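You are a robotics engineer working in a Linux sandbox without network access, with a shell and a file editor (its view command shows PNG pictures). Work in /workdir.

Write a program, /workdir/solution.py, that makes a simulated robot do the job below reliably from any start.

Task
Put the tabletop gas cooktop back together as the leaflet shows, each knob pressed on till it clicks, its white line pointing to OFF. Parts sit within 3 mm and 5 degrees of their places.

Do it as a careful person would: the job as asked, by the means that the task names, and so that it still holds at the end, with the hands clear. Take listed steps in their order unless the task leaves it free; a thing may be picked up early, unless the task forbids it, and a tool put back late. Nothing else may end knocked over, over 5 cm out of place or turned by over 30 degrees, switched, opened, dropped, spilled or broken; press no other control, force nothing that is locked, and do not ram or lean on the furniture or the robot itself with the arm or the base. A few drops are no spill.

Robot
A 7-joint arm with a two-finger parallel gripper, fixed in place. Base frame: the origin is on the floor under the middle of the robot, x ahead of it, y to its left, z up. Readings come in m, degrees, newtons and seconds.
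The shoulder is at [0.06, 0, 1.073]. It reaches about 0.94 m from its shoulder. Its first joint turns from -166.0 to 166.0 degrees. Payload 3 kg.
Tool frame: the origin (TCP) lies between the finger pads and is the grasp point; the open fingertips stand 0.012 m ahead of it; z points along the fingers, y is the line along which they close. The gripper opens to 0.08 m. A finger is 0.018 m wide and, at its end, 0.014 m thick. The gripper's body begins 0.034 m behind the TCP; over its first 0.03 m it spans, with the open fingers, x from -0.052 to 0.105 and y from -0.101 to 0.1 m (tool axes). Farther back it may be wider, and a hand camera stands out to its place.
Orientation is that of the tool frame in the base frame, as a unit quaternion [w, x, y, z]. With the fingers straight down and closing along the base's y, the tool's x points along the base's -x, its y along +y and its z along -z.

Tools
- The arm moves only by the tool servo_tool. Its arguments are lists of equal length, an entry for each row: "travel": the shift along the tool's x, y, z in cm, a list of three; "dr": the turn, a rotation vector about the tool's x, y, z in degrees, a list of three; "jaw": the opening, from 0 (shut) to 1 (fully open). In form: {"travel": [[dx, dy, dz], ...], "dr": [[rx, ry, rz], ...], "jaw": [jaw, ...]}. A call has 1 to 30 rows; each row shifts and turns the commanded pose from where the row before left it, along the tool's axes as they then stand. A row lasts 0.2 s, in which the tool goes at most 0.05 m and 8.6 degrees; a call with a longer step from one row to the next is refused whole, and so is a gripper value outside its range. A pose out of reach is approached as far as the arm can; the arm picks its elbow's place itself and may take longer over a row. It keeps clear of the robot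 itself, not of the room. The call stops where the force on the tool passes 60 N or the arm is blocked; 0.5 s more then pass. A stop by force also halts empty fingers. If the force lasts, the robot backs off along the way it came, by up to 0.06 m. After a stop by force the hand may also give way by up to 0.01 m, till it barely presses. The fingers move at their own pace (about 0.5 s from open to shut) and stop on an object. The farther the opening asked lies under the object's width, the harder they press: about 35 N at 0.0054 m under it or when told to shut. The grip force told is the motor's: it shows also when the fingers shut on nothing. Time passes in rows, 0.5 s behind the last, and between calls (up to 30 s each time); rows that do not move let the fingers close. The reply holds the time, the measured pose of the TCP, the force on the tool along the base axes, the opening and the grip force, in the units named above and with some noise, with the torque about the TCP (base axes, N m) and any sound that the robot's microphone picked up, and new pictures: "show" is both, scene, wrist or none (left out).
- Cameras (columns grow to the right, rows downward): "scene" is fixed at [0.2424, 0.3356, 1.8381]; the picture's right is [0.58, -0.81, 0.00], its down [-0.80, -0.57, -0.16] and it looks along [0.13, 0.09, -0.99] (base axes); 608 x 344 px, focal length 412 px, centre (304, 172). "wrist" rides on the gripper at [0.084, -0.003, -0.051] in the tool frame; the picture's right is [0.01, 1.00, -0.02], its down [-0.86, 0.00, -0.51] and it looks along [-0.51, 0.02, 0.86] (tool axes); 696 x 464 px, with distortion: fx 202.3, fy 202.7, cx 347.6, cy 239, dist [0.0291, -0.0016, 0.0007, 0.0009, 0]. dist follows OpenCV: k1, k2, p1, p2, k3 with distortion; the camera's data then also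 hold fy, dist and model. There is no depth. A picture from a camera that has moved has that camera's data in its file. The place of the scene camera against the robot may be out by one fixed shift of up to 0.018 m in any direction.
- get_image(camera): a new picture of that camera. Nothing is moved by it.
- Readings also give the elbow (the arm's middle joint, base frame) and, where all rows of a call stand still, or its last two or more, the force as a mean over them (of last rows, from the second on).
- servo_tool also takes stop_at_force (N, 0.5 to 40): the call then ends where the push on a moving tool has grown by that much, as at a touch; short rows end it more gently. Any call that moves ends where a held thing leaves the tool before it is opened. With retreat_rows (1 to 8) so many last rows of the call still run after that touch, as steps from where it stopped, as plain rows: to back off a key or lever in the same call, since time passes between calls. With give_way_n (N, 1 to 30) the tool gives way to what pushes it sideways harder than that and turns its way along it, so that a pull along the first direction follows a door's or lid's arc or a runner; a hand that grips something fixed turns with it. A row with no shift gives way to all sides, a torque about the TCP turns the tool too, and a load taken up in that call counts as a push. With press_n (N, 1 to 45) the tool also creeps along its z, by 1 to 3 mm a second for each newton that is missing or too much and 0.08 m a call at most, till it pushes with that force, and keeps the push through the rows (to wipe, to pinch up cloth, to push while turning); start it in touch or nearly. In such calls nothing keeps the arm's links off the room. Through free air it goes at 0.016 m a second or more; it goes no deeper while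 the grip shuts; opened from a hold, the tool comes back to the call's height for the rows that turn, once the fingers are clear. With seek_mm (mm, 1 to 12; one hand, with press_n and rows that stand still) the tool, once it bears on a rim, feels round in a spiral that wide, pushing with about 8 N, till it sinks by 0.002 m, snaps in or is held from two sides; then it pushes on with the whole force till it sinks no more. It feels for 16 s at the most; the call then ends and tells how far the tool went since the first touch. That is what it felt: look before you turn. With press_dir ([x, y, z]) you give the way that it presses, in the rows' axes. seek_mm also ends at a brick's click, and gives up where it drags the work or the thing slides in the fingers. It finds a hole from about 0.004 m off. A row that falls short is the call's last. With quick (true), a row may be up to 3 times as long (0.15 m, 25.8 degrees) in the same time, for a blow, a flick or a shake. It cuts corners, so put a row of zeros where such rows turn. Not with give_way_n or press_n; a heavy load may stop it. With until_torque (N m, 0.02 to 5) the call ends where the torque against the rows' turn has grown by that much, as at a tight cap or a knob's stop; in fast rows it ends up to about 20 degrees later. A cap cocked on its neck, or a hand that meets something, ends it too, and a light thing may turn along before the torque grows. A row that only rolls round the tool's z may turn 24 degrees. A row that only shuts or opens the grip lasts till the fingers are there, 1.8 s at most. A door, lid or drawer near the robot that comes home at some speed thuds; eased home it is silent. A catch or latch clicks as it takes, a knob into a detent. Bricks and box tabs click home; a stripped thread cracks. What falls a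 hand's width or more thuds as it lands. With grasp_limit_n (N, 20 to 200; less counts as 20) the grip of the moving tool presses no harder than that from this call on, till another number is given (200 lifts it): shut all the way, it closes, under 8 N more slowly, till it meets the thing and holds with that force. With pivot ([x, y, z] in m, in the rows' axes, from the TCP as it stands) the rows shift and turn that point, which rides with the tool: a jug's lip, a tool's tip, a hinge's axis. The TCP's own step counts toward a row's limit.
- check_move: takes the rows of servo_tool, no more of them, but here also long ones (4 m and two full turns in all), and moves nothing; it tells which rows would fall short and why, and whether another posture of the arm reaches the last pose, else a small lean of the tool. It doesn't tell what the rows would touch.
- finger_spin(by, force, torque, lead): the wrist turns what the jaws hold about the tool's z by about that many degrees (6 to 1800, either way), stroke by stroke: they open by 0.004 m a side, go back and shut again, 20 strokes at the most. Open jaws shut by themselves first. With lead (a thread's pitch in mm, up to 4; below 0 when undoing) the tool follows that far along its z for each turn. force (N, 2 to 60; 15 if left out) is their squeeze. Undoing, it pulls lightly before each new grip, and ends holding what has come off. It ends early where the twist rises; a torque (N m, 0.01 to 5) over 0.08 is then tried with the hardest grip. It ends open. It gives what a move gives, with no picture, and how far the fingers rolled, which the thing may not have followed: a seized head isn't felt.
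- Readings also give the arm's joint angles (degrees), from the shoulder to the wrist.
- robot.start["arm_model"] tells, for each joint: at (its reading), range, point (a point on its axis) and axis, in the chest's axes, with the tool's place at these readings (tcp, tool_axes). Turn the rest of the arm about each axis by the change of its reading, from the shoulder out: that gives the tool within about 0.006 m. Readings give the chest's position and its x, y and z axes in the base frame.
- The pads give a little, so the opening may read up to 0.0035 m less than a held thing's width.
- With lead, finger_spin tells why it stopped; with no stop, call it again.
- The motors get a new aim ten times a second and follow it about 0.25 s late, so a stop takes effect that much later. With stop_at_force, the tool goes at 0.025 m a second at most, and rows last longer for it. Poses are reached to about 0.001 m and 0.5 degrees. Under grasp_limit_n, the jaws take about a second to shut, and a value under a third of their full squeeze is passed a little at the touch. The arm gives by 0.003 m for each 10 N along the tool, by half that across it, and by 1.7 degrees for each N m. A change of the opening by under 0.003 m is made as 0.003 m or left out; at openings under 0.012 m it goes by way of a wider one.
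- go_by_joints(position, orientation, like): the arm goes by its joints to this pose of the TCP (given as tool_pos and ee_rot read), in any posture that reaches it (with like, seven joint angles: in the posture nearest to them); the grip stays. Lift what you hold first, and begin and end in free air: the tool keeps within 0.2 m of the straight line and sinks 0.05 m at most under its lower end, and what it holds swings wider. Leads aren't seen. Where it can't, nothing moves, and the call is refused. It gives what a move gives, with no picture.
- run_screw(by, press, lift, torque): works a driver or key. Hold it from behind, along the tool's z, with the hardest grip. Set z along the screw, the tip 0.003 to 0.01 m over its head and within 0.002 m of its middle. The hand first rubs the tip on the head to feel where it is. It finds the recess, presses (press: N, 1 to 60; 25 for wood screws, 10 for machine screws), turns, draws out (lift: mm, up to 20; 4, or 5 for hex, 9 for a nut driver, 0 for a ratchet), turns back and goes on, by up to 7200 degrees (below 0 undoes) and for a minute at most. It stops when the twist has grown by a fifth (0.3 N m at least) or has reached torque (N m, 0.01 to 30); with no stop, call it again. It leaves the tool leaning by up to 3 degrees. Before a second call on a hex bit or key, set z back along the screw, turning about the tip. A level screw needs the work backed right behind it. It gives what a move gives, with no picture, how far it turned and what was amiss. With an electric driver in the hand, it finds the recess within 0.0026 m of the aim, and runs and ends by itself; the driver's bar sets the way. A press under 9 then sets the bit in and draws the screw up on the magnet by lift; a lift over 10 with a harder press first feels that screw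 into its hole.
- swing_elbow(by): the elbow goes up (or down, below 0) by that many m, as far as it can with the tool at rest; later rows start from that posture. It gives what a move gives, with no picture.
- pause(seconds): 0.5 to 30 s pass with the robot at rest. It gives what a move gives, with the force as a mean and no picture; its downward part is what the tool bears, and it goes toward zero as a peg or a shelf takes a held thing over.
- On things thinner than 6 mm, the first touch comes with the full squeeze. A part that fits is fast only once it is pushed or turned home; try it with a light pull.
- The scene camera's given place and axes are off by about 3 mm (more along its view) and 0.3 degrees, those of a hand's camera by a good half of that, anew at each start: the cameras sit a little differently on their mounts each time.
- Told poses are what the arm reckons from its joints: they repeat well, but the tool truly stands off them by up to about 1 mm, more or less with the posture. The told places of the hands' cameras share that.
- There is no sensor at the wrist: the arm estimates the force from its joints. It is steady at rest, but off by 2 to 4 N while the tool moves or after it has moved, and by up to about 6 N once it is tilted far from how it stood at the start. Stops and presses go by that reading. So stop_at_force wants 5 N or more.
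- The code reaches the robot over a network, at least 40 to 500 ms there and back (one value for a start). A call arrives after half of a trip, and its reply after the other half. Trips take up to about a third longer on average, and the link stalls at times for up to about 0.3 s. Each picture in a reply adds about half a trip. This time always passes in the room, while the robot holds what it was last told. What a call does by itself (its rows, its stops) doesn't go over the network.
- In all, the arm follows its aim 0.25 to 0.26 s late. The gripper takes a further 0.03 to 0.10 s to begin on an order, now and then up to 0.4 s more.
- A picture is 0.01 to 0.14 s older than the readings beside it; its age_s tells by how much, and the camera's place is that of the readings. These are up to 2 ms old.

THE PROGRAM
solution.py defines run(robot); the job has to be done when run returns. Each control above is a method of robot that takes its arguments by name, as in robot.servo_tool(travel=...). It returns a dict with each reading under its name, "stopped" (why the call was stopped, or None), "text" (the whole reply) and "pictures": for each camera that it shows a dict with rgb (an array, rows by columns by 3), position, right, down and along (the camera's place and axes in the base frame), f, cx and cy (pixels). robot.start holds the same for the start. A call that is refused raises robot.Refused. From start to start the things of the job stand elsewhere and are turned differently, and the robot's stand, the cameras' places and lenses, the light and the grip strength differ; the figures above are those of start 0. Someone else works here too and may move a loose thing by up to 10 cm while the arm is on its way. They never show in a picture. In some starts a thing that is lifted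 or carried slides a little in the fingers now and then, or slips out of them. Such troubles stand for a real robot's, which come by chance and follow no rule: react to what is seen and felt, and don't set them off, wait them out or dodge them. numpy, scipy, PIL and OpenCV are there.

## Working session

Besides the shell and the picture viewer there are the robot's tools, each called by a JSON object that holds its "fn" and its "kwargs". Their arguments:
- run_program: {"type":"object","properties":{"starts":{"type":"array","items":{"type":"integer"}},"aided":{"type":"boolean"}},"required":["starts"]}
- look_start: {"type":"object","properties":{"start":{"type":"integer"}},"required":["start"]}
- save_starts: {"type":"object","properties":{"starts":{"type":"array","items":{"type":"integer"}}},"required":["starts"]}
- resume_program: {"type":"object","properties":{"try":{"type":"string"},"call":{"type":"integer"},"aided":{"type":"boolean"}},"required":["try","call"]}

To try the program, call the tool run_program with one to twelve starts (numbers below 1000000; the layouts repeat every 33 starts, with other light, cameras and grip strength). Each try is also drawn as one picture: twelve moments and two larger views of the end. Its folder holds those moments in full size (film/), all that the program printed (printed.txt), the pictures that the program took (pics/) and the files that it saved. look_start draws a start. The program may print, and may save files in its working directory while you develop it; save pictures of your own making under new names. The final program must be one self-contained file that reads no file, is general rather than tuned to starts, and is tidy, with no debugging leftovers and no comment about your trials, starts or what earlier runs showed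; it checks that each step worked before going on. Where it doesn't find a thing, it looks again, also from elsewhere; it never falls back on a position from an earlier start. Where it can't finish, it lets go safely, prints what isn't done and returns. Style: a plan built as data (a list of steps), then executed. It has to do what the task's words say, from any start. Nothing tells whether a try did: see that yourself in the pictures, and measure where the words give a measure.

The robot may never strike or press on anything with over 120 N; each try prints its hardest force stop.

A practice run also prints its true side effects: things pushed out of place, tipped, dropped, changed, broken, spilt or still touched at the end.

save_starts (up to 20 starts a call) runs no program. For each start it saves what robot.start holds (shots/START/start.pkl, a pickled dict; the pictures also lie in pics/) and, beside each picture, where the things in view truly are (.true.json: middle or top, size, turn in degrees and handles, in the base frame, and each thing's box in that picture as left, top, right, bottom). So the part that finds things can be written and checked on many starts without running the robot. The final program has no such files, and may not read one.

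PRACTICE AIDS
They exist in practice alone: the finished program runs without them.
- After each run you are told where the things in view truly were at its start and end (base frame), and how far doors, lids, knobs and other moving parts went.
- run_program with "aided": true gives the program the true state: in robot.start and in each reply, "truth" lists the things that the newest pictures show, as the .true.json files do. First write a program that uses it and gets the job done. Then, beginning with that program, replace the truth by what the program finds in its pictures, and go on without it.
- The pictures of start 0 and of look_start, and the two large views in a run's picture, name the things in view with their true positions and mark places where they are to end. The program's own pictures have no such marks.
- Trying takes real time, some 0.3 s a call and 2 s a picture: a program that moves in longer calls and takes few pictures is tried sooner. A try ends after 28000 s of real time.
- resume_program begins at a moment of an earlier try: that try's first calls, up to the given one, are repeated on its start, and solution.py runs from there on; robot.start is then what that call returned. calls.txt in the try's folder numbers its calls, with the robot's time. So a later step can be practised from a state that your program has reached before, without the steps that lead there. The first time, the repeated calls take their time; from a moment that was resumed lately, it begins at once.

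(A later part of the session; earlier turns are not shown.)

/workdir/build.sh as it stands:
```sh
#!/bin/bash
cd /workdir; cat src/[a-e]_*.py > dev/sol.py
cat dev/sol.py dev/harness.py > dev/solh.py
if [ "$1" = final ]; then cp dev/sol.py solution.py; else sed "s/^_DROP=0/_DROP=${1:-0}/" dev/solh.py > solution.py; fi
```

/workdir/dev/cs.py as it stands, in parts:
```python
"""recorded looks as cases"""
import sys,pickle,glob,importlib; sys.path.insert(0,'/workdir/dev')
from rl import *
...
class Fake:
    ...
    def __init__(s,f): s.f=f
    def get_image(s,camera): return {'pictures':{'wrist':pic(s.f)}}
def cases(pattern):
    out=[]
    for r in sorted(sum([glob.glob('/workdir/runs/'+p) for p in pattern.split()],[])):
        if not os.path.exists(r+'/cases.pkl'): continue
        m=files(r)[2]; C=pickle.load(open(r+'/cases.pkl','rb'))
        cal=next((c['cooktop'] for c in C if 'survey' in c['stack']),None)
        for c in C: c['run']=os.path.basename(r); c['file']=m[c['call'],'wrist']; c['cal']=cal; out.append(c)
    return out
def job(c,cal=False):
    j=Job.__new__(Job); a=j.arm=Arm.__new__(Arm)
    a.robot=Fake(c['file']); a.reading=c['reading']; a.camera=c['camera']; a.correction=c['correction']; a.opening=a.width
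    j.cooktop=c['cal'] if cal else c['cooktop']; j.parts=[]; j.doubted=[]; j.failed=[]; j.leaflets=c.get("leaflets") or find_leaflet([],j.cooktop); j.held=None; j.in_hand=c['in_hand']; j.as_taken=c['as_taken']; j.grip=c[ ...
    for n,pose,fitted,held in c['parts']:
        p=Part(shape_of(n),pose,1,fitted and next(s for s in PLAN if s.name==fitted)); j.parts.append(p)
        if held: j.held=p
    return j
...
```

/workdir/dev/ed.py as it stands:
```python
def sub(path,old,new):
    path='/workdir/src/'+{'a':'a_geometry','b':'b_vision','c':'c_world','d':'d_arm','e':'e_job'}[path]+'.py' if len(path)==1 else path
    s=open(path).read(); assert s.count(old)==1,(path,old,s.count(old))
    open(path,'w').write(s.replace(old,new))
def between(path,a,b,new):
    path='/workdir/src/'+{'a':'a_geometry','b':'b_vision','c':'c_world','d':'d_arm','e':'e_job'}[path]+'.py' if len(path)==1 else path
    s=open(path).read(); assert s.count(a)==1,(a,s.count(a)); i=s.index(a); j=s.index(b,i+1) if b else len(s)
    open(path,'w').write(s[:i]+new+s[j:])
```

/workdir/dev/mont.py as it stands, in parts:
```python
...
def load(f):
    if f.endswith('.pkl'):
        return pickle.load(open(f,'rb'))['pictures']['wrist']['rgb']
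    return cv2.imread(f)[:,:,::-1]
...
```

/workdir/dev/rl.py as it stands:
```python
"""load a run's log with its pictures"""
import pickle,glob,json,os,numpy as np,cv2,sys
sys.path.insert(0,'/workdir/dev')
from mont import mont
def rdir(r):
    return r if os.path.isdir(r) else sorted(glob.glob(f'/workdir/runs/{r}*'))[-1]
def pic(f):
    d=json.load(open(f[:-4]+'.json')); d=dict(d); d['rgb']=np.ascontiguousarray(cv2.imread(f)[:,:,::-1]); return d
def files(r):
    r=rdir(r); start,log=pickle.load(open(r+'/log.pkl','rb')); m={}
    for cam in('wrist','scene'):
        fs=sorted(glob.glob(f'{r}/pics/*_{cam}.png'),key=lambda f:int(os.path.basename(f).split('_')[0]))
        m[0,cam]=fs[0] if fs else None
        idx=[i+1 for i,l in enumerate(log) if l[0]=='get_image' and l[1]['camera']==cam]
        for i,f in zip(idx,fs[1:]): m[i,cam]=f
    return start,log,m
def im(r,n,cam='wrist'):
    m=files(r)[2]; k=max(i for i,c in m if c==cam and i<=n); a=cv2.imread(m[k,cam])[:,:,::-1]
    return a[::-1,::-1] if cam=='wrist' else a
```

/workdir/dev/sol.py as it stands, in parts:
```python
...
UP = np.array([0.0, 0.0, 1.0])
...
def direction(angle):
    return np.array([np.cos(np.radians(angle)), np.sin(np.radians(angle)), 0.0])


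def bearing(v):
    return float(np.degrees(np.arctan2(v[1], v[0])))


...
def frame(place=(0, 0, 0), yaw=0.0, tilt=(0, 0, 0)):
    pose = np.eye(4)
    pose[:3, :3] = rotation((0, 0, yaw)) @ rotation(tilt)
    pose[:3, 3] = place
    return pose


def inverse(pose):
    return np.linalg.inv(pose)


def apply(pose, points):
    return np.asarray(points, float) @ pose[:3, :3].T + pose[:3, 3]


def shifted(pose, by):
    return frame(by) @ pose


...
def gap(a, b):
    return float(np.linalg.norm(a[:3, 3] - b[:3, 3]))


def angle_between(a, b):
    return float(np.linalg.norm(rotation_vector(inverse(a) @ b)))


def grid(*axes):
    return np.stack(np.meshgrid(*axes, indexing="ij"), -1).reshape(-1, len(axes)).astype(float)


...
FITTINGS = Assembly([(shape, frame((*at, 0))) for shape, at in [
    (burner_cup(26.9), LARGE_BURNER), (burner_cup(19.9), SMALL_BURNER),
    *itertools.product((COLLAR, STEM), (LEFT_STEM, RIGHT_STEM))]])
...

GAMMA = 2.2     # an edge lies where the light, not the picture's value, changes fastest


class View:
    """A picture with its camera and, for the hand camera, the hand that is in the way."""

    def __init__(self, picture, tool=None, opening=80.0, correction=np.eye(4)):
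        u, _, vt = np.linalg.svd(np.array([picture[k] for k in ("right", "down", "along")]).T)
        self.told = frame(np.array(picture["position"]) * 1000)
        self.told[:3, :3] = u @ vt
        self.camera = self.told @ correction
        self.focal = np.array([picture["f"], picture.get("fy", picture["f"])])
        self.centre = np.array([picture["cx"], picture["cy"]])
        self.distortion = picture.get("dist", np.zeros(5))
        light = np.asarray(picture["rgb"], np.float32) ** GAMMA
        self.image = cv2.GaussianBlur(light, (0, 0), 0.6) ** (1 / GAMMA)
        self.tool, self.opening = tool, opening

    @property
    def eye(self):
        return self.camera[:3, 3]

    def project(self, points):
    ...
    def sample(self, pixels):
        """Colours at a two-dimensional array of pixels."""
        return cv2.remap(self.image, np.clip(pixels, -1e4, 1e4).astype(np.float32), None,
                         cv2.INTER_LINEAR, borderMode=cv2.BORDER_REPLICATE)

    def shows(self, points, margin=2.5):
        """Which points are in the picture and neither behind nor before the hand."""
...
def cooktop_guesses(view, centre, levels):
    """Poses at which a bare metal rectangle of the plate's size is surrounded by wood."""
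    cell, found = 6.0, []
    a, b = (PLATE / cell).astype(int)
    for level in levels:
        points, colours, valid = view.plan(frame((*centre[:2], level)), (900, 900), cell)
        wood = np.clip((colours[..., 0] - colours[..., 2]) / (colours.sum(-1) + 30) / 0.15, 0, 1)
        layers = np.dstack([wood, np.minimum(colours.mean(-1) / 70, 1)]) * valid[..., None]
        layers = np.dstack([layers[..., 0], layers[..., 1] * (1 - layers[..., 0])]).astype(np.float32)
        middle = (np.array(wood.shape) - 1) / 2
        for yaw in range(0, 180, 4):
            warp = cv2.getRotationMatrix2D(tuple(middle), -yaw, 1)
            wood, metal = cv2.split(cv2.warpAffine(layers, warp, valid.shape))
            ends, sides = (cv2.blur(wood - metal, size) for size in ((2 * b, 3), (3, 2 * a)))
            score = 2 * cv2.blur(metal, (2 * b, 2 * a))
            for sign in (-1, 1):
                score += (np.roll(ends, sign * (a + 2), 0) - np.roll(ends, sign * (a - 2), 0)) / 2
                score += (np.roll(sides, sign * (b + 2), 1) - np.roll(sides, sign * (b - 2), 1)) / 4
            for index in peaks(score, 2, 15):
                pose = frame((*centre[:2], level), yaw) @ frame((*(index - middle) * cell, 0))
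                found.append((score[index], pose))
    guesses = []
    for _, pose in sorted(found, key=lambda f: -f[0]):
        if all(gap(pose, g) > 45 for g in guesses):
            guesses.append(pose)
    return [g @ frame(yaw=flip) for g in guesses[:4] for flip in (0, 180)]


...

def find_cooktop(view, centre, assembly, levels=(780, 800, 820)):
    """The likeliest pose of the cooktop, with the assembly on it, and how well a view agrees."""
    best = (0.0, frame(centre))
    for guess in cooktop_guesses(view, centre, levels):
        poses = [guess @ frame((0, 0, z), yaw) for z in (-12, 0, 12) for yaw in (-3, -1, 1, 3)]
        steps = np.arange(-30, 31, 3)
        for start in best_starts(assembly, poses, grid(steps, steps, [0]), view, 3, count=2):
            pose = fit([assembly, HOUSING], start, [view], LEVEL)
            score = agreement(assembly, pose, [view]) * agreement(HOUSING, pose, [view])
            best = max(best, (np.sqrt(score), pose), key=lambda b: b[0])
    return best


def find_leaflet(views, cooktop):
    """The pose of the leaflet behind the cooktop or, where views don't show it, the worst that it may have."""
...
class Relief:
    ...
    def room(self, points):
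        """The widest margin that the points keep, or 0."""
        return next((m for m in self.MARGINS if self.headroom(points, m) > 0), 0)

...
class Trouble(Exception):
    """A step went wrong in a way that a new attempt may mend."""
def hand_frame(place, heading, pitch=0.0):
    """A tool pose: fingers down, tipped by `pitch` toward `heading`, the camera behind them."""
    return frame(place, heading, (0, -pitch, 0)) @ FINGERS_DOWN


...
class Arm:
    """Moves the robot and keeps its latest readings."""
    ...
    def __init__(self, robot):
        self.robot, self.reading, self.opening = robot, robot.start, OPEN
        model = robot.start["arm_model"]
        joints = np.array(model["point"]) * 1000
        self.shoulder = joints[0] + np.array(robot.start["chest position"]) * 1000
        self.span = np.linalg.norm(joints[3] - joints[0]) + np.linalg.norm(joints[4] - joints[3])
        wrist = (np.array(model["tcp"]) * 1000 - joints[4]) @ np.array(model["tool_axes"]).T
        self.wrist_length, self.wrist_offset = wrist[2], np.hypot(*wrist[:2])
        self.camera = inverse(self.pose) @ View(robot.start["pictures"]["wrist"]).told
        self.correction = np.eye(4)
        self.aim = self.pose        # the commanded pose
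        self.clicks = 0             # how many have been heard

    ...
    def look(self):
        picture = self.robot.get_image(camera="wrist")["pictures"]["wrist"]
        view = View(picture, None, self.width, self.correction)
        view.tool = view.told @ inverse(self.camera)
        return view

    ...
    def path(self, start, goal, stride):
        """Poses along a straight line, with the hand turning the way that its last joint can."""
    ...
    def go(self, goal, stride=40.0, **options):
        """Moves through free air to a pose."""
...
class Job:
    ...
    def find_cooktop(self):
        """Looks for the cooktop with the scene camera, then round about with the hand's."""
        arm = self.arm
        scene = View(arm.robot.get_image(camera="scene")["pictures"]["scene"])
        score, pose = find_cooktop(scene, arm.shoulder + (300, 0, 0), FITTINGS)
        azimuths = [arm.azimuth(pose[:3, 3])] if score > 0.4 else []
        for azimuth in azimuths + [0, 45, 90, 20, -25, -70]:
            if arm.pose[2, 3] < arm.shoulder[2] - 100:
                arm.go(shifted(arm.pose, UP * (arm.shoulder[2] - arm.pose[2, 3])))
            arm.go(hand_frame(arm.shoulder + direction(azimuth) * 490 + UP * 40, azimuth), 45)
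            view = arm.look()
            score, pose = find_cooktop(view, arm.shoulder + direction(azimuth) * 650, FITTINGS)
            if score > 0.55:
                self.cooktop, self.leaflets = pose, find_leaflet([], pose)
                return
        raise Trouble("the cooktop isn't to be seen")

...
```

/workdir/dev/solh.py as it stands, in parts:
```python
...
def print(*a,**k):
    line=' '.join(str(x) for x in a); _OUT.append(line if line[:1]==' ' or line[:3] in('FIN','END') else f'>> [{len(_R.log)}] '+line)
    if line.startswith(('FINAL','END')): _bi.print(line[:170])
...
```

View /tmp/a.png

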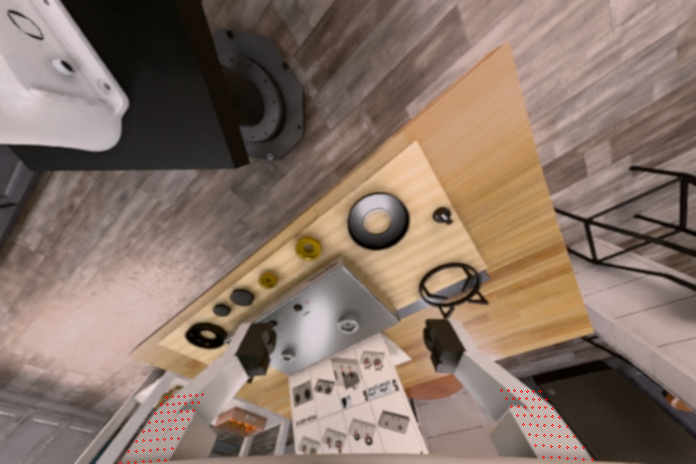

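```bash
cd /workdir && cat > dev/t24.py <<'E'
from cs import *
for pat in ('036_start106','036_start99','036_start107'):
    C=cases(pat); out=[]
    for c in C[::4]:
        j=job(c); v=j.arm.look(); w=v.opening/2
        P=apply(v.tool,grid([11],np.r_[-w-np.arange(10,25),w+np.arange(10,25)],range(-31,-16)))
        f=np.median(v.sample(v.project(P)[None])[0],0); m=np.median(v.image.reshape(-1,3),0); lin=(v.image/255)**2.2
        out.append(f"{f.round().astype(int)}{v.image.mean():.0f}/{lin.mean():.2f}")
    print(pat,' '.join(out))
ims=[]
for n in (251,236,182,166):
    for cam in('wrist','scene'):
        ims.append(cv2.resize(cv2.imread(f'/workdir/shots/{n}/pics/000_{cam}.png'),(520,320),interpolation=cv2.INTER_AREA))
cv2.imwrite('/tmp/a.png',np.vstack([np.hstack(ims[i:i+2]) for i in range(0,8,2)]))
E
cd dev && python t24.py
```

```text
036_start106 [116 104  97]111/0.21 [99 91 84]115/0.21 [147 134 129]111/0.21 [159 145 137]136/0.32 [130 119 113]115/0.24 [154 139 132]111/0.20 [155 141 133]124/0.28 [120 109 103]104/0.21 [104  96  88]105/0.18 [156 143 136]127/0.29 [145 133 129]129/0.29 [184 167 160]116/0.22 [134 125 120]113/0.24 [128 114 100]111/0.21 [178 159 151]139/0.30 [152 137 127]124/0.26 [139 122 102]142/0.32 [158 144 135]130/0.30
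036_start99 [ 96 105  92]138/0.32 [102 116 103]149/0.37 [173 189 173]127/0.29 [132 150 142]131/0.30 [86 99 85]108/0.24 [129 142 131]124/0.26 [124 138 129]111/0.22 [76 88 78]115/0.26 [108 119 105]118/0.24 [134 151 142]119/0.26 [ 86 101  88]123/0.29 [169 180 164]145/0.34 [134 150 142]127/0.29 [ 98 113 107]130/0.33 [108 116  94]161/0.43 [138 148 133]134/0.32 [121 129 111]133/0.33 [ 94 106  93]128/0.31
036_start107 [97 97 86]138/0.33 [103 107  97]156/0.40 [165 168 159]124/0.26 [108 108 101]139/0.34 [93 93 82]142/0.38 [100 100  92]109/0.20 [108 108 100]128/0.31 [78 81 72]128/0.31 [114 112 104]117/0.23 [108 108 101]129/0.31 [84 88 82]131/0.32 [128 127 118]139/0.33 [116 114 106]137/0.34 [63 64 51]134/0.33 [215 216 215]144/0.34 [125 122 109]145/0.36 [162 168 174]124/0.28 [116 112  97]133/0.30 [96 94 84]140/0.36
```

View /tmp/a.png

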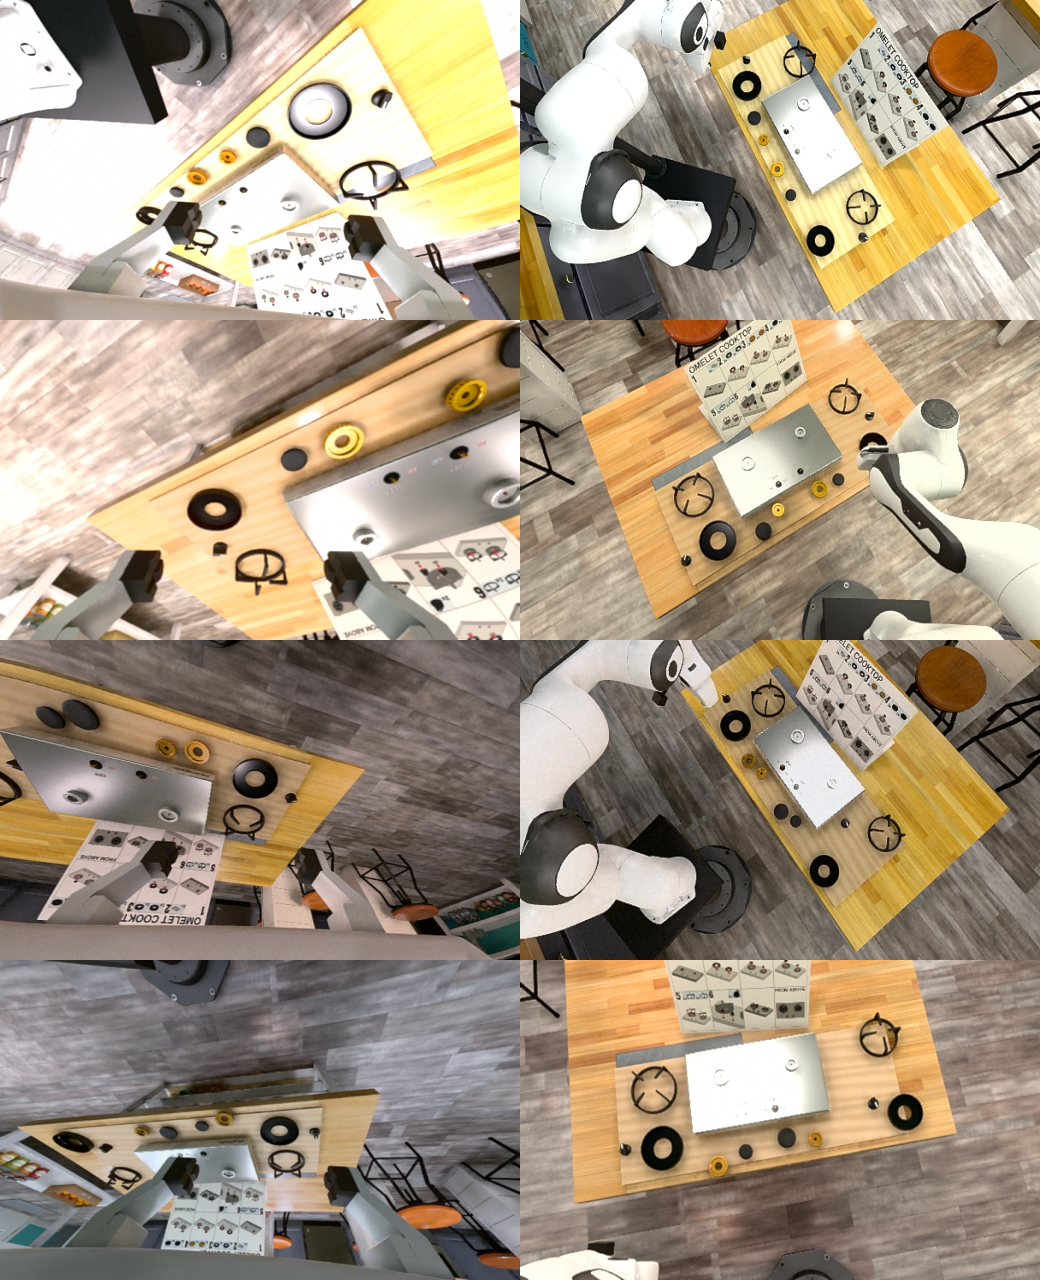

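```bash
cd /workdir && cat > /tmp/e.py <<'E'
import sys; sys.path.insert(0,'/workdir/dev')
from ed import *
sub('b','''GAMMA = 2.2     # an edge lies where the light, not the picture's value, changes fastest

''','''GAMMA = 2.2     # an edge lies where the light, not the picture's value, changes fastest
ROOM_TINT = np.array([1.07, 1.0, 0.92])     # of a grey floor with some wood


def white_balance(picture):
    """The gains that take a camera's colour cast out, from a picture of the room."""
    gains = ROOM_TINT / (np.median(picture["rgb"], (0, 1)) + 1)
    return gains / gains[1]

''')
sub('b','def __init__(self, picture, tool=None, opening=80.0, correction=np.eye(4)):','def __init__(self, picture, gains=1.0, opening=80.0, correction=np.eye(4)):')
sub('b','''        light = np.asarray(picture["rgb"], np.float32) ** GAMMA
        self.image = cv2.GaussianBlur(light, (0, 0), 0.6) ** (1 / GAMMA)
        self.tool, self.opening = tool, opening
''','''        raw = np.asarray(picture["rgb"], np.float32)
        colours = raw * np.float32(gains)
        colours += np.clip((raw - 225) / 30, 0, 1) * (colours.max(-1, keepdims=True) - colours)   # burnt out
        self.image = cv2.GaussianBlur(colours ** GAMMA, (0, 0), 0.6) ** (1 / GAMMA)
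        self.tool, self.opening = None, opening
''')
sub('b','''    return [g @ frame(yaw=flip) for g in guesses[:4] for flip in (0, 180)]''','''    return guesses[:4]''')
sub('b','''def find_cooktop(view, centre, assembly, levels=(780, 800, 820)):''','''def find_cooktop(view, centre, assembly, levels=(780, 800, 820), hints=()):''')
sub('b','''    for guess in cooktop_guesses(view, centre, levels):
        poses = [guess @ frame((0, 0, z), yaw) for''','''    for guess, flip in itertools.product([*hints, *cooktop_guesses(view, centre, levels)], (0, 180)):
        poses = [guess @ frame((0, 0, z), flip + yaw) for''')
sub('d','''        self.correction = np.eye(4)
''','''        self.gains = white_balance(robot.start["pictures"]["wrist"])
        self.correction = np.eye(4)
''')
sub('d','View(picture, None, self.width','View(picture, self.gains, self.width')
between('e','        scene = View(arm.robot','        raise Trouble("the cooktop isn\'t to be seen")','''        picture = arm.robot.get_image(camera="scene")["pictures"]["scene"]
        score, pose = find_cooktop(View(picture, white_balance(picture)), arm.shoulder + (300, 0, 0), FITTINGS)
        hints = [pose] if score > 0.4 else []
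        for azimuth in [arm.azimuth(hint[:3, 3]) for hint in hints] + [0, 45, 90, 20, -25, -70]:
            if arm.pose[2, 3] < arm.shoulder[2] - 100:
                arm.go(shifted(arm.pose, UP * (arm.shoulder[2] - arm.pose[2, 3])))
            arm.go(hand_frame(arm.shoulder + direction(azimuth) * 490 + UP * 40, azimuth), 45)
            score, pose = find_cooktop(arm.look(), arm.shoulder + direction(azimuth) * 650, FITTINGS, hints=hints)
            seen_twice = any(gap(pose, hint) < 45 and angle_between(pose, hint) < 4 for hint in hints)
            if score > (0.3 if seen_twice else 0.55):
                self.cooktop, self.leaflets = pose, find_leaflet([], pose)
                return
''')
E
python /tmp/e.py && ./build.sh && sed -i 's/a.opening=a.width$/a.opening=a.width; a.gains=white_balance(pic(os.path.dirname(c["file"])+"\/000_wrist.png"))/' dev/cs.py && grep -n "a.gains" dev/cs.py | cut -c1-80
cat > dev/t25.py <<'E'
from cs import *
import time
from multiprocessing import Pool
cv2.setNumThreads(1)
class Rb: pass
def one(n):
    r=Rb(); st=r.start=pickle.load(open(f'/workdir/shots/{n}/start.pkl','rb'))
    p=st['pictures']['scene']; sc,pose=find_cooktop(View(p,white_balance(p)),np.array([360.,0,1073]),FITTINGS)
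    return n,(sc,pose)
if __name__=='__main__':
    O=pickle.load(open('/workdir/dev/scene_ct.pkl','rb'))
    R=dict(Pool(2).map(one,sorted(O)))
    print([(n,round(float(r[0]),2)) for n,r in sorted(R.items(),key=lambda r:r[1][0])][:12])
    print([(n,round(float(O[n][0]),2),round(float(R[n][0]),2)) for n in R if abs(R[n][0]-O[n][0])>0.08])
    g=white_balance(pic('/workdir/runs/036_start105/pics/000_wrist.png')); print(g)
    ims=[np.clip(View(pic(f'/workdir/runs/036_start105/pics/{k}_wrist.png'),g).image*0.85,0,255).astype(np.uint8) for k in('000','003')]
    low=[cv2.resize(pic(f'/workdir/shots/{n}/pics/000_scene.png')['rgb'],(464,280)) for n,r in sorted(R.items(),key=lambda r:r[1][0])[:6]]
    cv2.imwrite('/tmp/a.png',np.vstack([np.hstack(ims),np.hstack(low[:3]),np.hstack(low[3:])])[:,:,::-1])
E
cd dev && OMP_NUM_THREADS=1 OPENBLAS_NUM_THREADS=1 python t25.py
```

```text
23:    a.robot=Fake(c['file']); a.reading=c['reading']; a.camera=c['camera']; a.
[(102, 0.32), (214, 0.41), (240, 0.43), (219, 0.44), (209, 0.46), (210, 0.47), (213, 0.47), (108, 0.47), (99, 0.48), (69, 0.48), (70, 0.48), (238, 0.49)]
[(44, 0.67, 0.5), (70, 0.83, 0.48), (108, 0.3, 0.47), (117, 0.64, 0.51), (209, 0.78, 0.46), (210, 0.79, 0.47), (219, 0.29, 0.44), (237, 0.7, 0.8), (240, 0.32, 0.43)]
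[0.58 1.   1.46]
```

View /tmp/a.png

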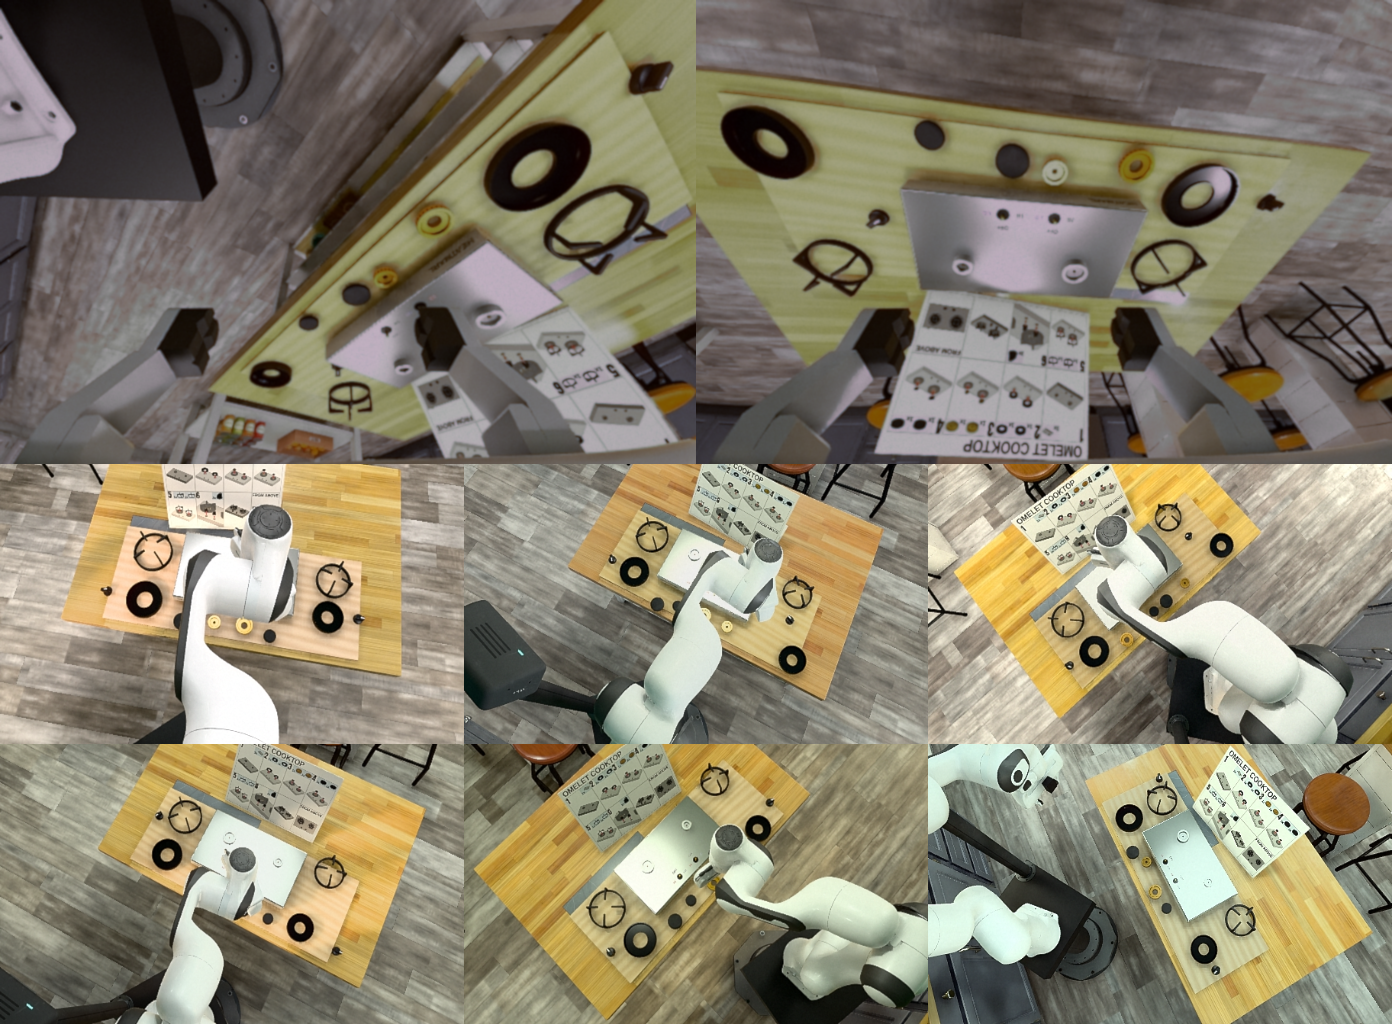

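```bash
cd /workdir/dev && cat > /tmp/t.py <<'E'
import sys; sys.path.insert(0,'/workdir/dev')
from cs import *
O=pickle.load(open('/workdir/dev/scene_ct.pkl','rb'))
for n in (70,209,210,44,117):
    p=pic(f'/workdir/shots/{n}/pics/000_scene.png'); g=white_balance(p); T=O[n][1]
    d=lambda q:(inverse(T)@q)[:3,3].round().tolist()+[round(bearing((inverse(T)@q)[:,0]))]
    for gg in (1.0,g):
        v=View(p,gg); sc,pose=find_cooktop(v,np.array([360.,0,1073]),FITTINGS)
        print(n,gg,T[2,3].round(),round(sc,2),d(pose),[d(q) for q in cooktop_guesses(v,np.array([360.,0,1073]),(780,800,820))][:2])
E
python /tmp/t.py
```

```text
70 1.0 795.0 0.83 [-0.0, 0.0, -0.0, 0] [[11.0, -6.0, 25.0, 179], [-6.0, 8.0, -15.0, 175]]
70 [0.98 1.   1.31] 795.0 0.48 [12.0, 375.0, -3.0, -180] [[25.0, 257.0, 25.0, -169], [-0.0, 350.0, 25.0, -177]]
209 1.0 796.0 0.78 [0.0, 0.0, -0.0, 0] [[-3.0, -0.0, -16.0, 179], [24.0, 285.0, 24.0, 171]]
209 [1.02 1.   1.32] 796.0 0.46 [15.0, 386.0, -28.0, 172] [[23.0, 279.0, 24.0, 171], [33.0, 345.0, 24.0, 171]]
210 1.0 789.0 0.79 [-0.0, 0.0, -0.0, 0] [[4.0, -8.0, 11.0, -180], [-53.0, 340.0, 31.0, -164]]
210 [1.11 1.   1.22] 789.0 0.47 [-39.0, 312.0, 28.0, 8] [[-53.0, 340.0, 31.0, -164], [-35.0, 268.0, 31.0, -168]]
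44 1.0 792.0 0.67 [-0.0, 0.0, -0.0, 0] [[0.0, -5.0, 8.0, 179], [34.0, 291.0, 8.0, 171]]
44 [1.01 1.   1.17] 792.0 0.5 [133.0, 334.0, -12.0, -97] [[35.0, 297.0, -12.0, 171], [135.0, 351.0, 28.0, 83]]
117 1.0 789.0 0.64 [0.0, -0.0, 0.0, 0] [[-3.0, 1.0, -9.0, -178], [0.0, -22.0, 31.0, 178]]
117 [0.95 1.   1.27] 789.0 0.51 [-40.0, 333.0, -18.0, -7] [[-50.0, 270.0, 31.0, 174], [-43.0, 300.0, -9.0, 170]]
```

```bash
cd /workdir/dev && cat > t26.py <<'E'
from cs import *
R=pickle.load(open('/workdir/dev/scene_ct.pkl','rb'))
class Rb: pass
def est(rgb,lo,hi):
    c=rgb[::4,::4].reshape(-1,3).astype(float); c=c[(c.min(1)>40)&(c.max(1)<240)]
    k=np.argsort(c[:,2]/c[:,0]); c=c[k[int(len(k)*lo):int(len(k)*hi)]]
    return np.log(np.median(c/c[:,1:2],0))[::2]
opts=((0,1),(.5,1),(.7,1),(.85,1))
for cam in ('wrist','scene'):
  rows=[];N=[]
  for n,(sc,ct) in R.items():
    if sc<0.62: continue
    r=Rb(); r.start=pickle.load(open(f'/workdir/shots/{n}/start.pkl','rb')); a=Arm(r)
    p=r.start['pictures'][cam]; v=View(p); v.tool=a.pose if cam=='wrist' else None
    P=apply(ct,grid(range(-180,181,10),range(-90,91,10),[0])); P=P[v.shows(P)]
    if len(P)<30: continue
    c=v.sample(v.project(P)[None])[0]; c=c[c.max(1)<235]
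    if len(c)<60: continue
    pl=np.log(np.median(c/c[:,1:2],0))[::2]
    rows.append([pl]+[pl-est(p['rgb'],*o) for o in opts]); N.append(n)
  A=np.array(rows)*100; print(cam,len(A))
  for i,o in enumerate(('raw',)+opts): print('  ',o,A[:,i].mean(0).round(1),A[:,i].std(0).round(1),A[:,i].min(0).round(),A[:,i].max(0).round())
E
python t26.py
```

```text
wrist 127
   raw [ 0.6 -6.3] [7.  6.7] [-11. -38.] [57.  8.]
   (0, 1) [-6.2  2.4] [2.1 2.5] [-15.  -4.] [-2. 12.]
   (0.5, 1) [-3.1 -0.5] [1.8 2.1] [-10.  -5.] [0. 5.]
   (0.7, 1) [-1.5 -2.4] [1.4 2.6] [ -5. -11.] [1. 3.]
   (0.85, 1) [-0.2 -4.6] [1.3 3.4] [ -4. -17.] [2. 0.]
scene 126
   raw [-0.2 -4.3] [5.3 5.4] [-14. -19.] [14.  9.]
   (0, 1) [-8.   5.3] [2.3 3. ] [-15.  -2.] [-2. 17.]
   (0.5, 1) [-4.7  2.3] [2.  2.6] [-12.  -4.] [ 1. 11.]
   (0.7, 1) [-2.9  0.7] [1.9 2.4] [-10.  -5.] [2. 9.]
   (0.85, 1) [-1.  -1.5] [1.5 2.8] [ -9. -10.] [4. 4.]
```

```bash
cd /workdir && cat > /tmp/e.py <<'E'
import sys; sys.path.insert(0,'/workdir/dev')
from ed import *
between('b','ROOM_TINT = ','class View:','''GREY = np.array([1.025, 1.0, 0.96])     # the tint of the floor and the robot


def white_balance(picture):
    """The gains that take a camera's colour cast out: what is least like wood in the room is grey."""
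    colours = picture["rgb"][::4, ::4].reshape(-1, 3).astype(float)
    colours = colours[(colours.min(1) > 30) & (colours.max(1) < 240)]
    warmth = colours[:, 0] / colours[:, 2]
    greys = colours[warmth <= np.percentile(warmth, 30)]
    return GREY / np.median(greys / greys[:, 1:2], 0)


''')
E
python /tmp/e.py && ./build.sh && cat > dev/t27.py <<'E'
"""first wrist view: find_cooktop under tint errors"""
from cs import *
from multiprocessing import Pool
cv2.setNumThreads(1)
def one(r):
    C=pickle.load(open(r+'/cases.pkl','rb')); st,log,m=files(r)
    cal=next((c for c in C if 'survey' in c['stack']),None)
    if cal is None or not any(c=='scene' and i for i,c in m): return None
    k=max(i for i,c in m if c=='wrist' and i<C[0]['call']); p=pic(m[k,'wrist']); g=white_balance(pic(m[0,'wrist'])); out=[]
    for e in (0.85,1,1.15):
        v=View(p,g*(1,1,e)); v.tool=v.told@inverse(cal['camera']); sh=np.array([60.,0,1073])
        sc,pose=find_cooktop(v,sh+direction(bearing(v.tool[:3,3]-sh))*650,FITTINGS)
        out.append(round(float(sc),2)*(1 if gap(pose,cal['cooktop'])<25 and angle_between(pose,cal['cooktop'])<5 else -1))
    return os.path.basename(r).replace('_start','s'),out
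if __name__=='__main__':
    D={}
    for r in sorted(glob.glob('/workdir/runs/0*_start*')):
        if os.path.exists(r+'/cases.pkl') and os.path.exists(r+'/pics/001_scene.png'): D[r.split('start')[1]]=r
    R=[x for x in Pool(2).map(one,list(D.values())) if x]
    A=np.array([x[1] for x in R]); print(len(R),np.median(A,0),(A<0.55).sum(0)); print([x for x in R if min(x[1])<0.68])
E
cd dev && time OMP_NUM_THREADS=1 OPENBLAS_NUM_THREADS=1 python t27.py
```

```text
41 [0.73 0.73 0.73] [0 0 1]
[('018s1', [0.67, 0.69, 0.71]), ('012s11', [0.62, 0.64, 0.65]), ('021s49', [0.61, 0.59, 0.59]), ('032s82', [0.63, 0.64, 0.67]), ('036s102', [0.74, 0.73, -0.37]), ('036s106', [0.64, 0.65, 0.65]), ('036s109', [0.65, 0.71, 0.71]), ('036s99', [0.6, 0.61, 0.56])]
real	1m28.817s
user	2m36.799s
sys	0m0.930s
```

{"fn": "run_program", "kwargs": {"starts": [105,251,236,237,205,166], "aided": true}}

```text
start 105: the program ran to its end; ended at 437 s after 328 calls; force stops 0; side effects: none; picture: runs/043_start105/film.png
truly, at the start (base frame, m): large drip bowl middle [0.092, 0.695, 0.753], turned -35.0 degrees; large burner head middle [0.179, 0.575, 0.754], turned -66.0 degrees; large burner cap middle [0.359, 0.466, 0.752], turned -88.0 degrees; large pan support middle [0.185, 0.846, 0.77], turned -35.0 degrees; small drip bowl middle [0.668, 0.271, 0.753], turned 86.0 degrees; small burner head middle [0.304, 0.515, 0.754], turned 81.0 degrees; small burner cap middle [0.451, 0.371, 0.752], turned -24.0 degrees; small pan support middle [0.794, 0.486, 0.77], turned 47.0 degrees; cooktop knob middle [-0.025, 0.779, 0.755], turned -115.0 degrees; cooktop knob middle [0.637, 0.442, 0.757], turned 93.0 degrees
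truly, at the end (base frame, m): large drip bowl middle [0.359, 0.712, 0.803], turned -55.0 degrees; large burner head middle [0.359, 0.713, 0.811], turned 20.0 degrees; large burner cap middle [0.359, 0.712, 0.823], turned -64.0 degrees; large pan support middle [0.359, 0.713, 0.82], turned -35.0 degrees; small drip bowl middle [0.538, 0.585, 0.803], turned 110.0 degrees; small burner head middle [0.538, 0.584, 0.811], turned 60.0 degrees; small burner cap middle [0.537, 0.585, 0.823], turned -15.0 degrees; small pan support middle [0.538, 0.585, 0.82], turned 55.0 degrees; cooktop knob middle [0.413, 0.529, 0.81], turned -35.0 degrees; cooktop knob middle [0.339, 0.582, 0.81], turned -35.0 degrees; tabletop gas cooktop middle [0.429, 0.63, 0.777], turned -35.0 degrees; cooktop board middle [0.403, 0.59, 0.74], turned -35.0 degrees; cooktop leaflet middle [0.616, 0.855, 0.869], turned -46.0 degrees
FINAL OK 0.4/-1 0.7/-1 1.1/-1 0.4/-1 0.4/-1 1.1/-1 1.1/-1/y0 0.7/-1/y0 0.9/-0/y0 0.7/-0/y0 clicks 2
END cpu 33 calls 328 t 436 fmax 48

start 251: the program ran to its end; ended at 521 s after 302 calls; force stops 0; side effects: none; picture: runs/043_start251/film.png
truly, at the start (base frame, m): large drip bowl middle [0.107, 0.594, 0.753], turned -46.0 degrees; large burner head middle [0.327, 0.291, 0.754], turned 77.0 degrees; large burner cap middle [0.177, 0.466, 0.752], turned -95.0 degrees; large pan support middle [0.305, 0.762, 0.77], turned 155.0 degrees; small drip bowl middle [0.556, 0.082, 0.753], turned 26.0 degrees; small burner head middle [0.242, 0.387, 0.754], turned 47.0 degrees; small burner cap middle [0.405, 0.21, 0.752], turned 53.0 degrees; small pan support middle [0.692, 0.24, 0.77], turned 153.0 degrees; cooktop knob middle [0.07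, 0.707, 0.757], turned -92.0 degrees; cooktop knob middle [0.715, 0.136, 0.757], turned -98.0 degrees
truly, at the end (base frame, m): large drip bowl middle [0.372, 0.556, 0.803], turned -76.0 degrees; large burner head middle [0.37, 0.557, 0.811], turned 91.0 degrees; large burner cap middle [0.37, 0.557, 0.823], turned -66.0 degrees; large pan support middle [0.372, 0.557, 0.82], turned 134.0 degrees; small drip bowl middle [0.523, 0.398, 0.803], turned 54.0 degrees; small burner head middle [0.524, 0.398, 0.811], turned 31.0 degrees; small burner cap middle [0.524, 0.398, 0.823], turned 67.0 degrees; small pan support middle [0.525, 0.398, 0.82], turned 134.0 degrees; cooktop knob middle [0.328, 0.432, 0.809], turned -46.0 degrees; cooktop knob middle [0.391, 0.367, 0.809], turned -46.0 degrees; tabletop gas cooktop middle [0.426, 0.463, 0.777], turned -46.0 degrees; cooktop board middle [0.393, 0.431, 0.74], turned -46.0 degrees
FINAL OK 1.1/-0 1.4/-0 1.6/-0 0.7/-0 1.6/-0 0.7/-0 0.4/-0/y0 0.9/-0/y0 0.3/-1/y0 0.3/-1/y0 clicks 2
END cpu 46 calls 302 t 520 fmax 13

start 236: the program ran to its end; ended at 384 s after 277 calls; force stops 0; side effects: none; picture: runs/043_start236/film.png
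truly, at the start (base frame, m): large drip bowl middle [0.329, 0.585, 0.754], turned -59.0 degrees; large burner head middle [0.506, 0.227, 0.755], turned -58.0 degrees; large burner cap middle [0.361, 0.427, 0.753], turned 162.0 degrees; large pan support middle [0.475, 0.685, 0.771], turned -59.0 degrees; small drip bowl middle [0.667, 0.018, 0.754], turned 124.0 degrees; small burner head middle [0.431, 0.377, 0.755], turned -4.0 degrees; small burner cap middle [0.543, 0.157, 0.753], turned 99.0 degrees; small pan support middle [0.861, 0.121, 0.771], turned 38.0 degrees; cooktop knob middle [0.263, 0.689, 0.758], turned -99.0 degrees; cooktop knob middle [0.791, 0.024, 0.758], turned -1.0 degrees; cooktop board middle [0.57, 0.362, 0.741], turned -59.0 degrees; tabletop gas cooktop middle [0.61, 0.386, 0.778], turned -59.0 degrees
truly, at the end (base frame, m): large drip bowl middle [0.578, 0.489, 0.804], turned -88.0 degrees; large burner head middle [0.577, 0.49, 0.812], turned -32.0 degrees; large burner cap middle [0.577, 0.49, 0.824], turned 148.0 degrees; large pan support middle [0.577, 0.489, 0.821], turned -59.0 degrees; small drip bowl middle [0.691, 0.301, 0.804], turned 140.0 degrees; small burner head middle [0.691, 0.301, 0.812], turned -3.0 degrees; small burner cap middle [0.691, 0.301, 0.824], turned 100.0 degrees; small pan support middle [0.691, 0.301, 0.821], turned 31.0 degrees; cooktop knob middle [0.508, 0.377, 0.81], turned -59.0 degrees; cooktop knob middle [0.554, 0.3, 0.81], turned -58.0 degrees; tabletop gas cooktop middle [0.61, 0.386, 0.778], turned -59.0 degrees; cooktop board middle [0.57, 0.363, 0.741], turned -59.0 degrees
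FINAL OK 0.6/0 1.0/0 1.6/0 1.0/0 1.6/0 1.0/0 0.8/0/y-0 1.0/0/y-0 0.9/-0/y-0 0.9/-0/y1 clicks 2
END cpu 39 calls 277 t 384 fmax 29

start 237: the program ran to its end; ended at 463 s after 298 calls; force stops 0; side effects: none; picture: runs/043_start237/film.png
truly, at the start (base frame, m): large drip bowl middle [0.092, 0.695, 0.753], turned -35.0 degrees; large burner head middle [0.179, 0.575, 0.754], turned -66.0 degrees; large burner cap middle [0.359, 0.466, 0.752], turned -88.0 degrees; large pan support middle [0.185, 0.846, 0.77], turned -35.0 degrees; small drip bowl middle [0.668, 0.271, 0.753], turned 86.0 degrees; small burner head middle [0.304, 0.515, 0.754], turned 81.0 degrees; small burner cap middle [0.451, 0.371, 0.752], turned -24.0 degrees; small pan support middle [0.794, 0.486, 0.77], turned 47.0 degrees; cooktop knob middle [-0.025, 0.779, 0.755], turned -115.0 degrees; cooktop knob middle [0.637, 0.442, 0.757], turned 93.0 degrees; cooktop board middle [0.403, 0.59, 0.74], turned -35.0 degrees
truly, at the end (base frame, m): large drip bowl middle [0.358, 0.71, 0.803], turned -55.0 degrees; large burner head middle [0.358, 0.71, 0.811], turned 19.0 degrees; large burner cap middle [0.358, 0.71, 0.823], turned -63.0 degrees; large pan support middle [0.358, 0.71, 0.82], turned -35.0 degrees; small drip bowl middle [0.539, 0.583, 0.803], turned 112.0 degrees; small burner head middle [0.538, 0.584, 0.811], turned 63.0 degrees; small burner cap middle [0.538, 0.584, 0.823], turned 31.0 degrees; small pan support middle [0.537, 0.583, 0.82], turned 55.0 degrees; cooktop knob middle [0.413, 0.527, 0.81], turned -35.0 degrees; cooktop knob middle [0.34, 0.578, 0.81], turned -35.0 degrees; tabletop gas cooktop middle [0.429, 0.628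, 0.777], turned -35.0 degrees; cooktop board middle [0.403, 0.59, 0.74], turned -35.0 degrees; cooktop leaflet middle [0.616, 0.855, 0.869], turned -46.0 degrees
FINAL BAD 2.0/-1 3.0/-1 2.0/-1 1.7/-1 2.0/-1 1.7/-1 2.0/-1/y-0 1.5/-1/y-0 2.8/-0/y-0 1.9/-0/y-0 clicks 2
END cpu 40 calls 298 t 462 fmax 27

start 205: the program ran to its end; ended at 478 s after 275 calls; force stops 0; side effects: none; picture: runs/043_start205/film.png
truly, at the start (base frame, m): large drip bowl middle [0.274, 0.483, 0.759], turned -53.0 degrees; large burner head middle [0.328, 0.332, 0.76], turned -21.0 degrees; large burner cap middle [0.477, 0.139, 0.758], turned 57.0 degrees; large pan support middle [0.459, 0.671, 0.776], turned -55.0 degrees; small drip bowl middle [0.629, -0.009, 0.759], turned 142.0 degrees; small burner head middle [0.417, 0.222, 0.76], turned 76.0 degrees; small burner cap middle [0.52, 0.072, 0.758], turned -80.0 degrees; small pan support middle [0.767, 0.06, 0.776], turned 158.0 degrees; cooktop knob middle [0.262, 0.612, 0.763], turned 138.0 degrees; cooktop knob middle [0.818, -0.037, 0.763], turned -65.0 degrees
truly, at the end (base frame, m): large drip bowl middle [0.531, 0.413, 0.809], turned -78.0 degrees; large burner head middle [0.531, 0.413, 0.817], turned -29.0 degrees; large burner cap middle [0.531, 0.412, 0.829], turned 109.0 degrees; large pan support middle [0.532, 0.413, 0.826], turned -54.0 degrees; small drip bowl middle [0.663, 0.236, 0.809], turned 161.0 degrees; small burner head middle [0.663, 0.236, 0.817], turned 83.0 degrees; small burner cap middle [0.662, 0.236, 0.829], turned -89.0 degrees; small pan support middle [0.663, 0.236, 0.826], turned 127.0 degrees; cooktop knob middle [0.472, 0.294, 0.816], turned -54.0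 degrees; cooktop knob middle [0.526, 0.222, 0.816], turned -53.0 degrees; tabletop gas cooktop middle [0.573, 0.313, 0.783], turned -53.0 degrees; cooktop board middle [0.536, 0.286, 0.746], turned -53.0 degrees
FINAL OK 0.3/-1 0.9/-1 0.3/-1 0.9/-1 0.9/-0 0.1/-0 0.8/-1/y-0 0.9/-1/y1 0.5/-0/y-0 0.4/-0/y1 clicks 2
END cpu 35 calls 275 t 477 fmax 30

start 166: the program ran to its end; ended at 426 s after 280 calls; force stops 0; side effects: none; picture: runs/043_start166/film.png
truly, at the start (base frame, m): large drip bowl middle [0.574, 0.509, 0.76], turned -80.0 degrees; large burner head middle [0.523, 0.333, 0.761], turned -12.0 degrees; large burner cap middle [0.605, 0.126, 0.758], turned -26.0 degrees; large pan support middle [0.747, 0.549, 0.777], turned -80.0 degrees; small drip bowl middle [0.682, -0.246, 0.76], turned -70.0 degrees; small burner head middle [0.602, 0.038, 0.761], turned 104.0 degrees; small burner cap middle [0.565, 0.251, 0.758], turned -114.0 degrees; small pan support middle [0.916, -0.177, 0.777], turned -124.0 degrees; cooktop knob middle [0.569, 0.624, 0.764], turned -72.0 degrees; cooktop knob middle [0.708, -0.149, 0.764], turned 111.0 degrees
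truly, at the end (base frame, m): large drip bowl middle [0.772, 0.33, 0.81], turned -85.0 degrees; large burner head middle [0.771, 0.329, 0.818], turned 58.0 degrees; large burner cap middle [0.771, 0.33, 0.829], turned -16.0 degrees; large pan support middle [0.773, 0.33, 0.827], turned -80.0 degrees; small drip bowl middle [0.809, 0.113, 0.81], turned -30.0 degrees; small burner head middle [0.809, 0.113, 0.818], turned 114.0 degrees; small burner cap middle [0.81, 0.112, 0.829], turned -133.0 degrees; small pan support middle [0.809, 0.112, 0.827], turned -170.0 degrees; cooktop knob middle [0.665, 0.25, 0.816], turned -80.0 degrees; cooktop knob middle [0.681, 0.162, 0.816], turned -81.0 degrees; tabletop gas cooktop middle [0.764, 0.222, 0.784], turned -80.0 degrees; cooktop board middle [0.718, 0.214, 0.747], turned -80.0 degrees; cooktop leaflet middle [1.036, 0.269, 0.875], turned -87.0 degrees
FINAL OK 1.0/-1 0.6/-1 1.2/-1 0.6/-1 0.3/-1 1.8/-1 1.9/-1/y0 1.6/-1/y0 0.8/-1/y0 0.3/-1/y-1 clicks 2
END cpu 28 calls 280 t 426 fmax 25
```

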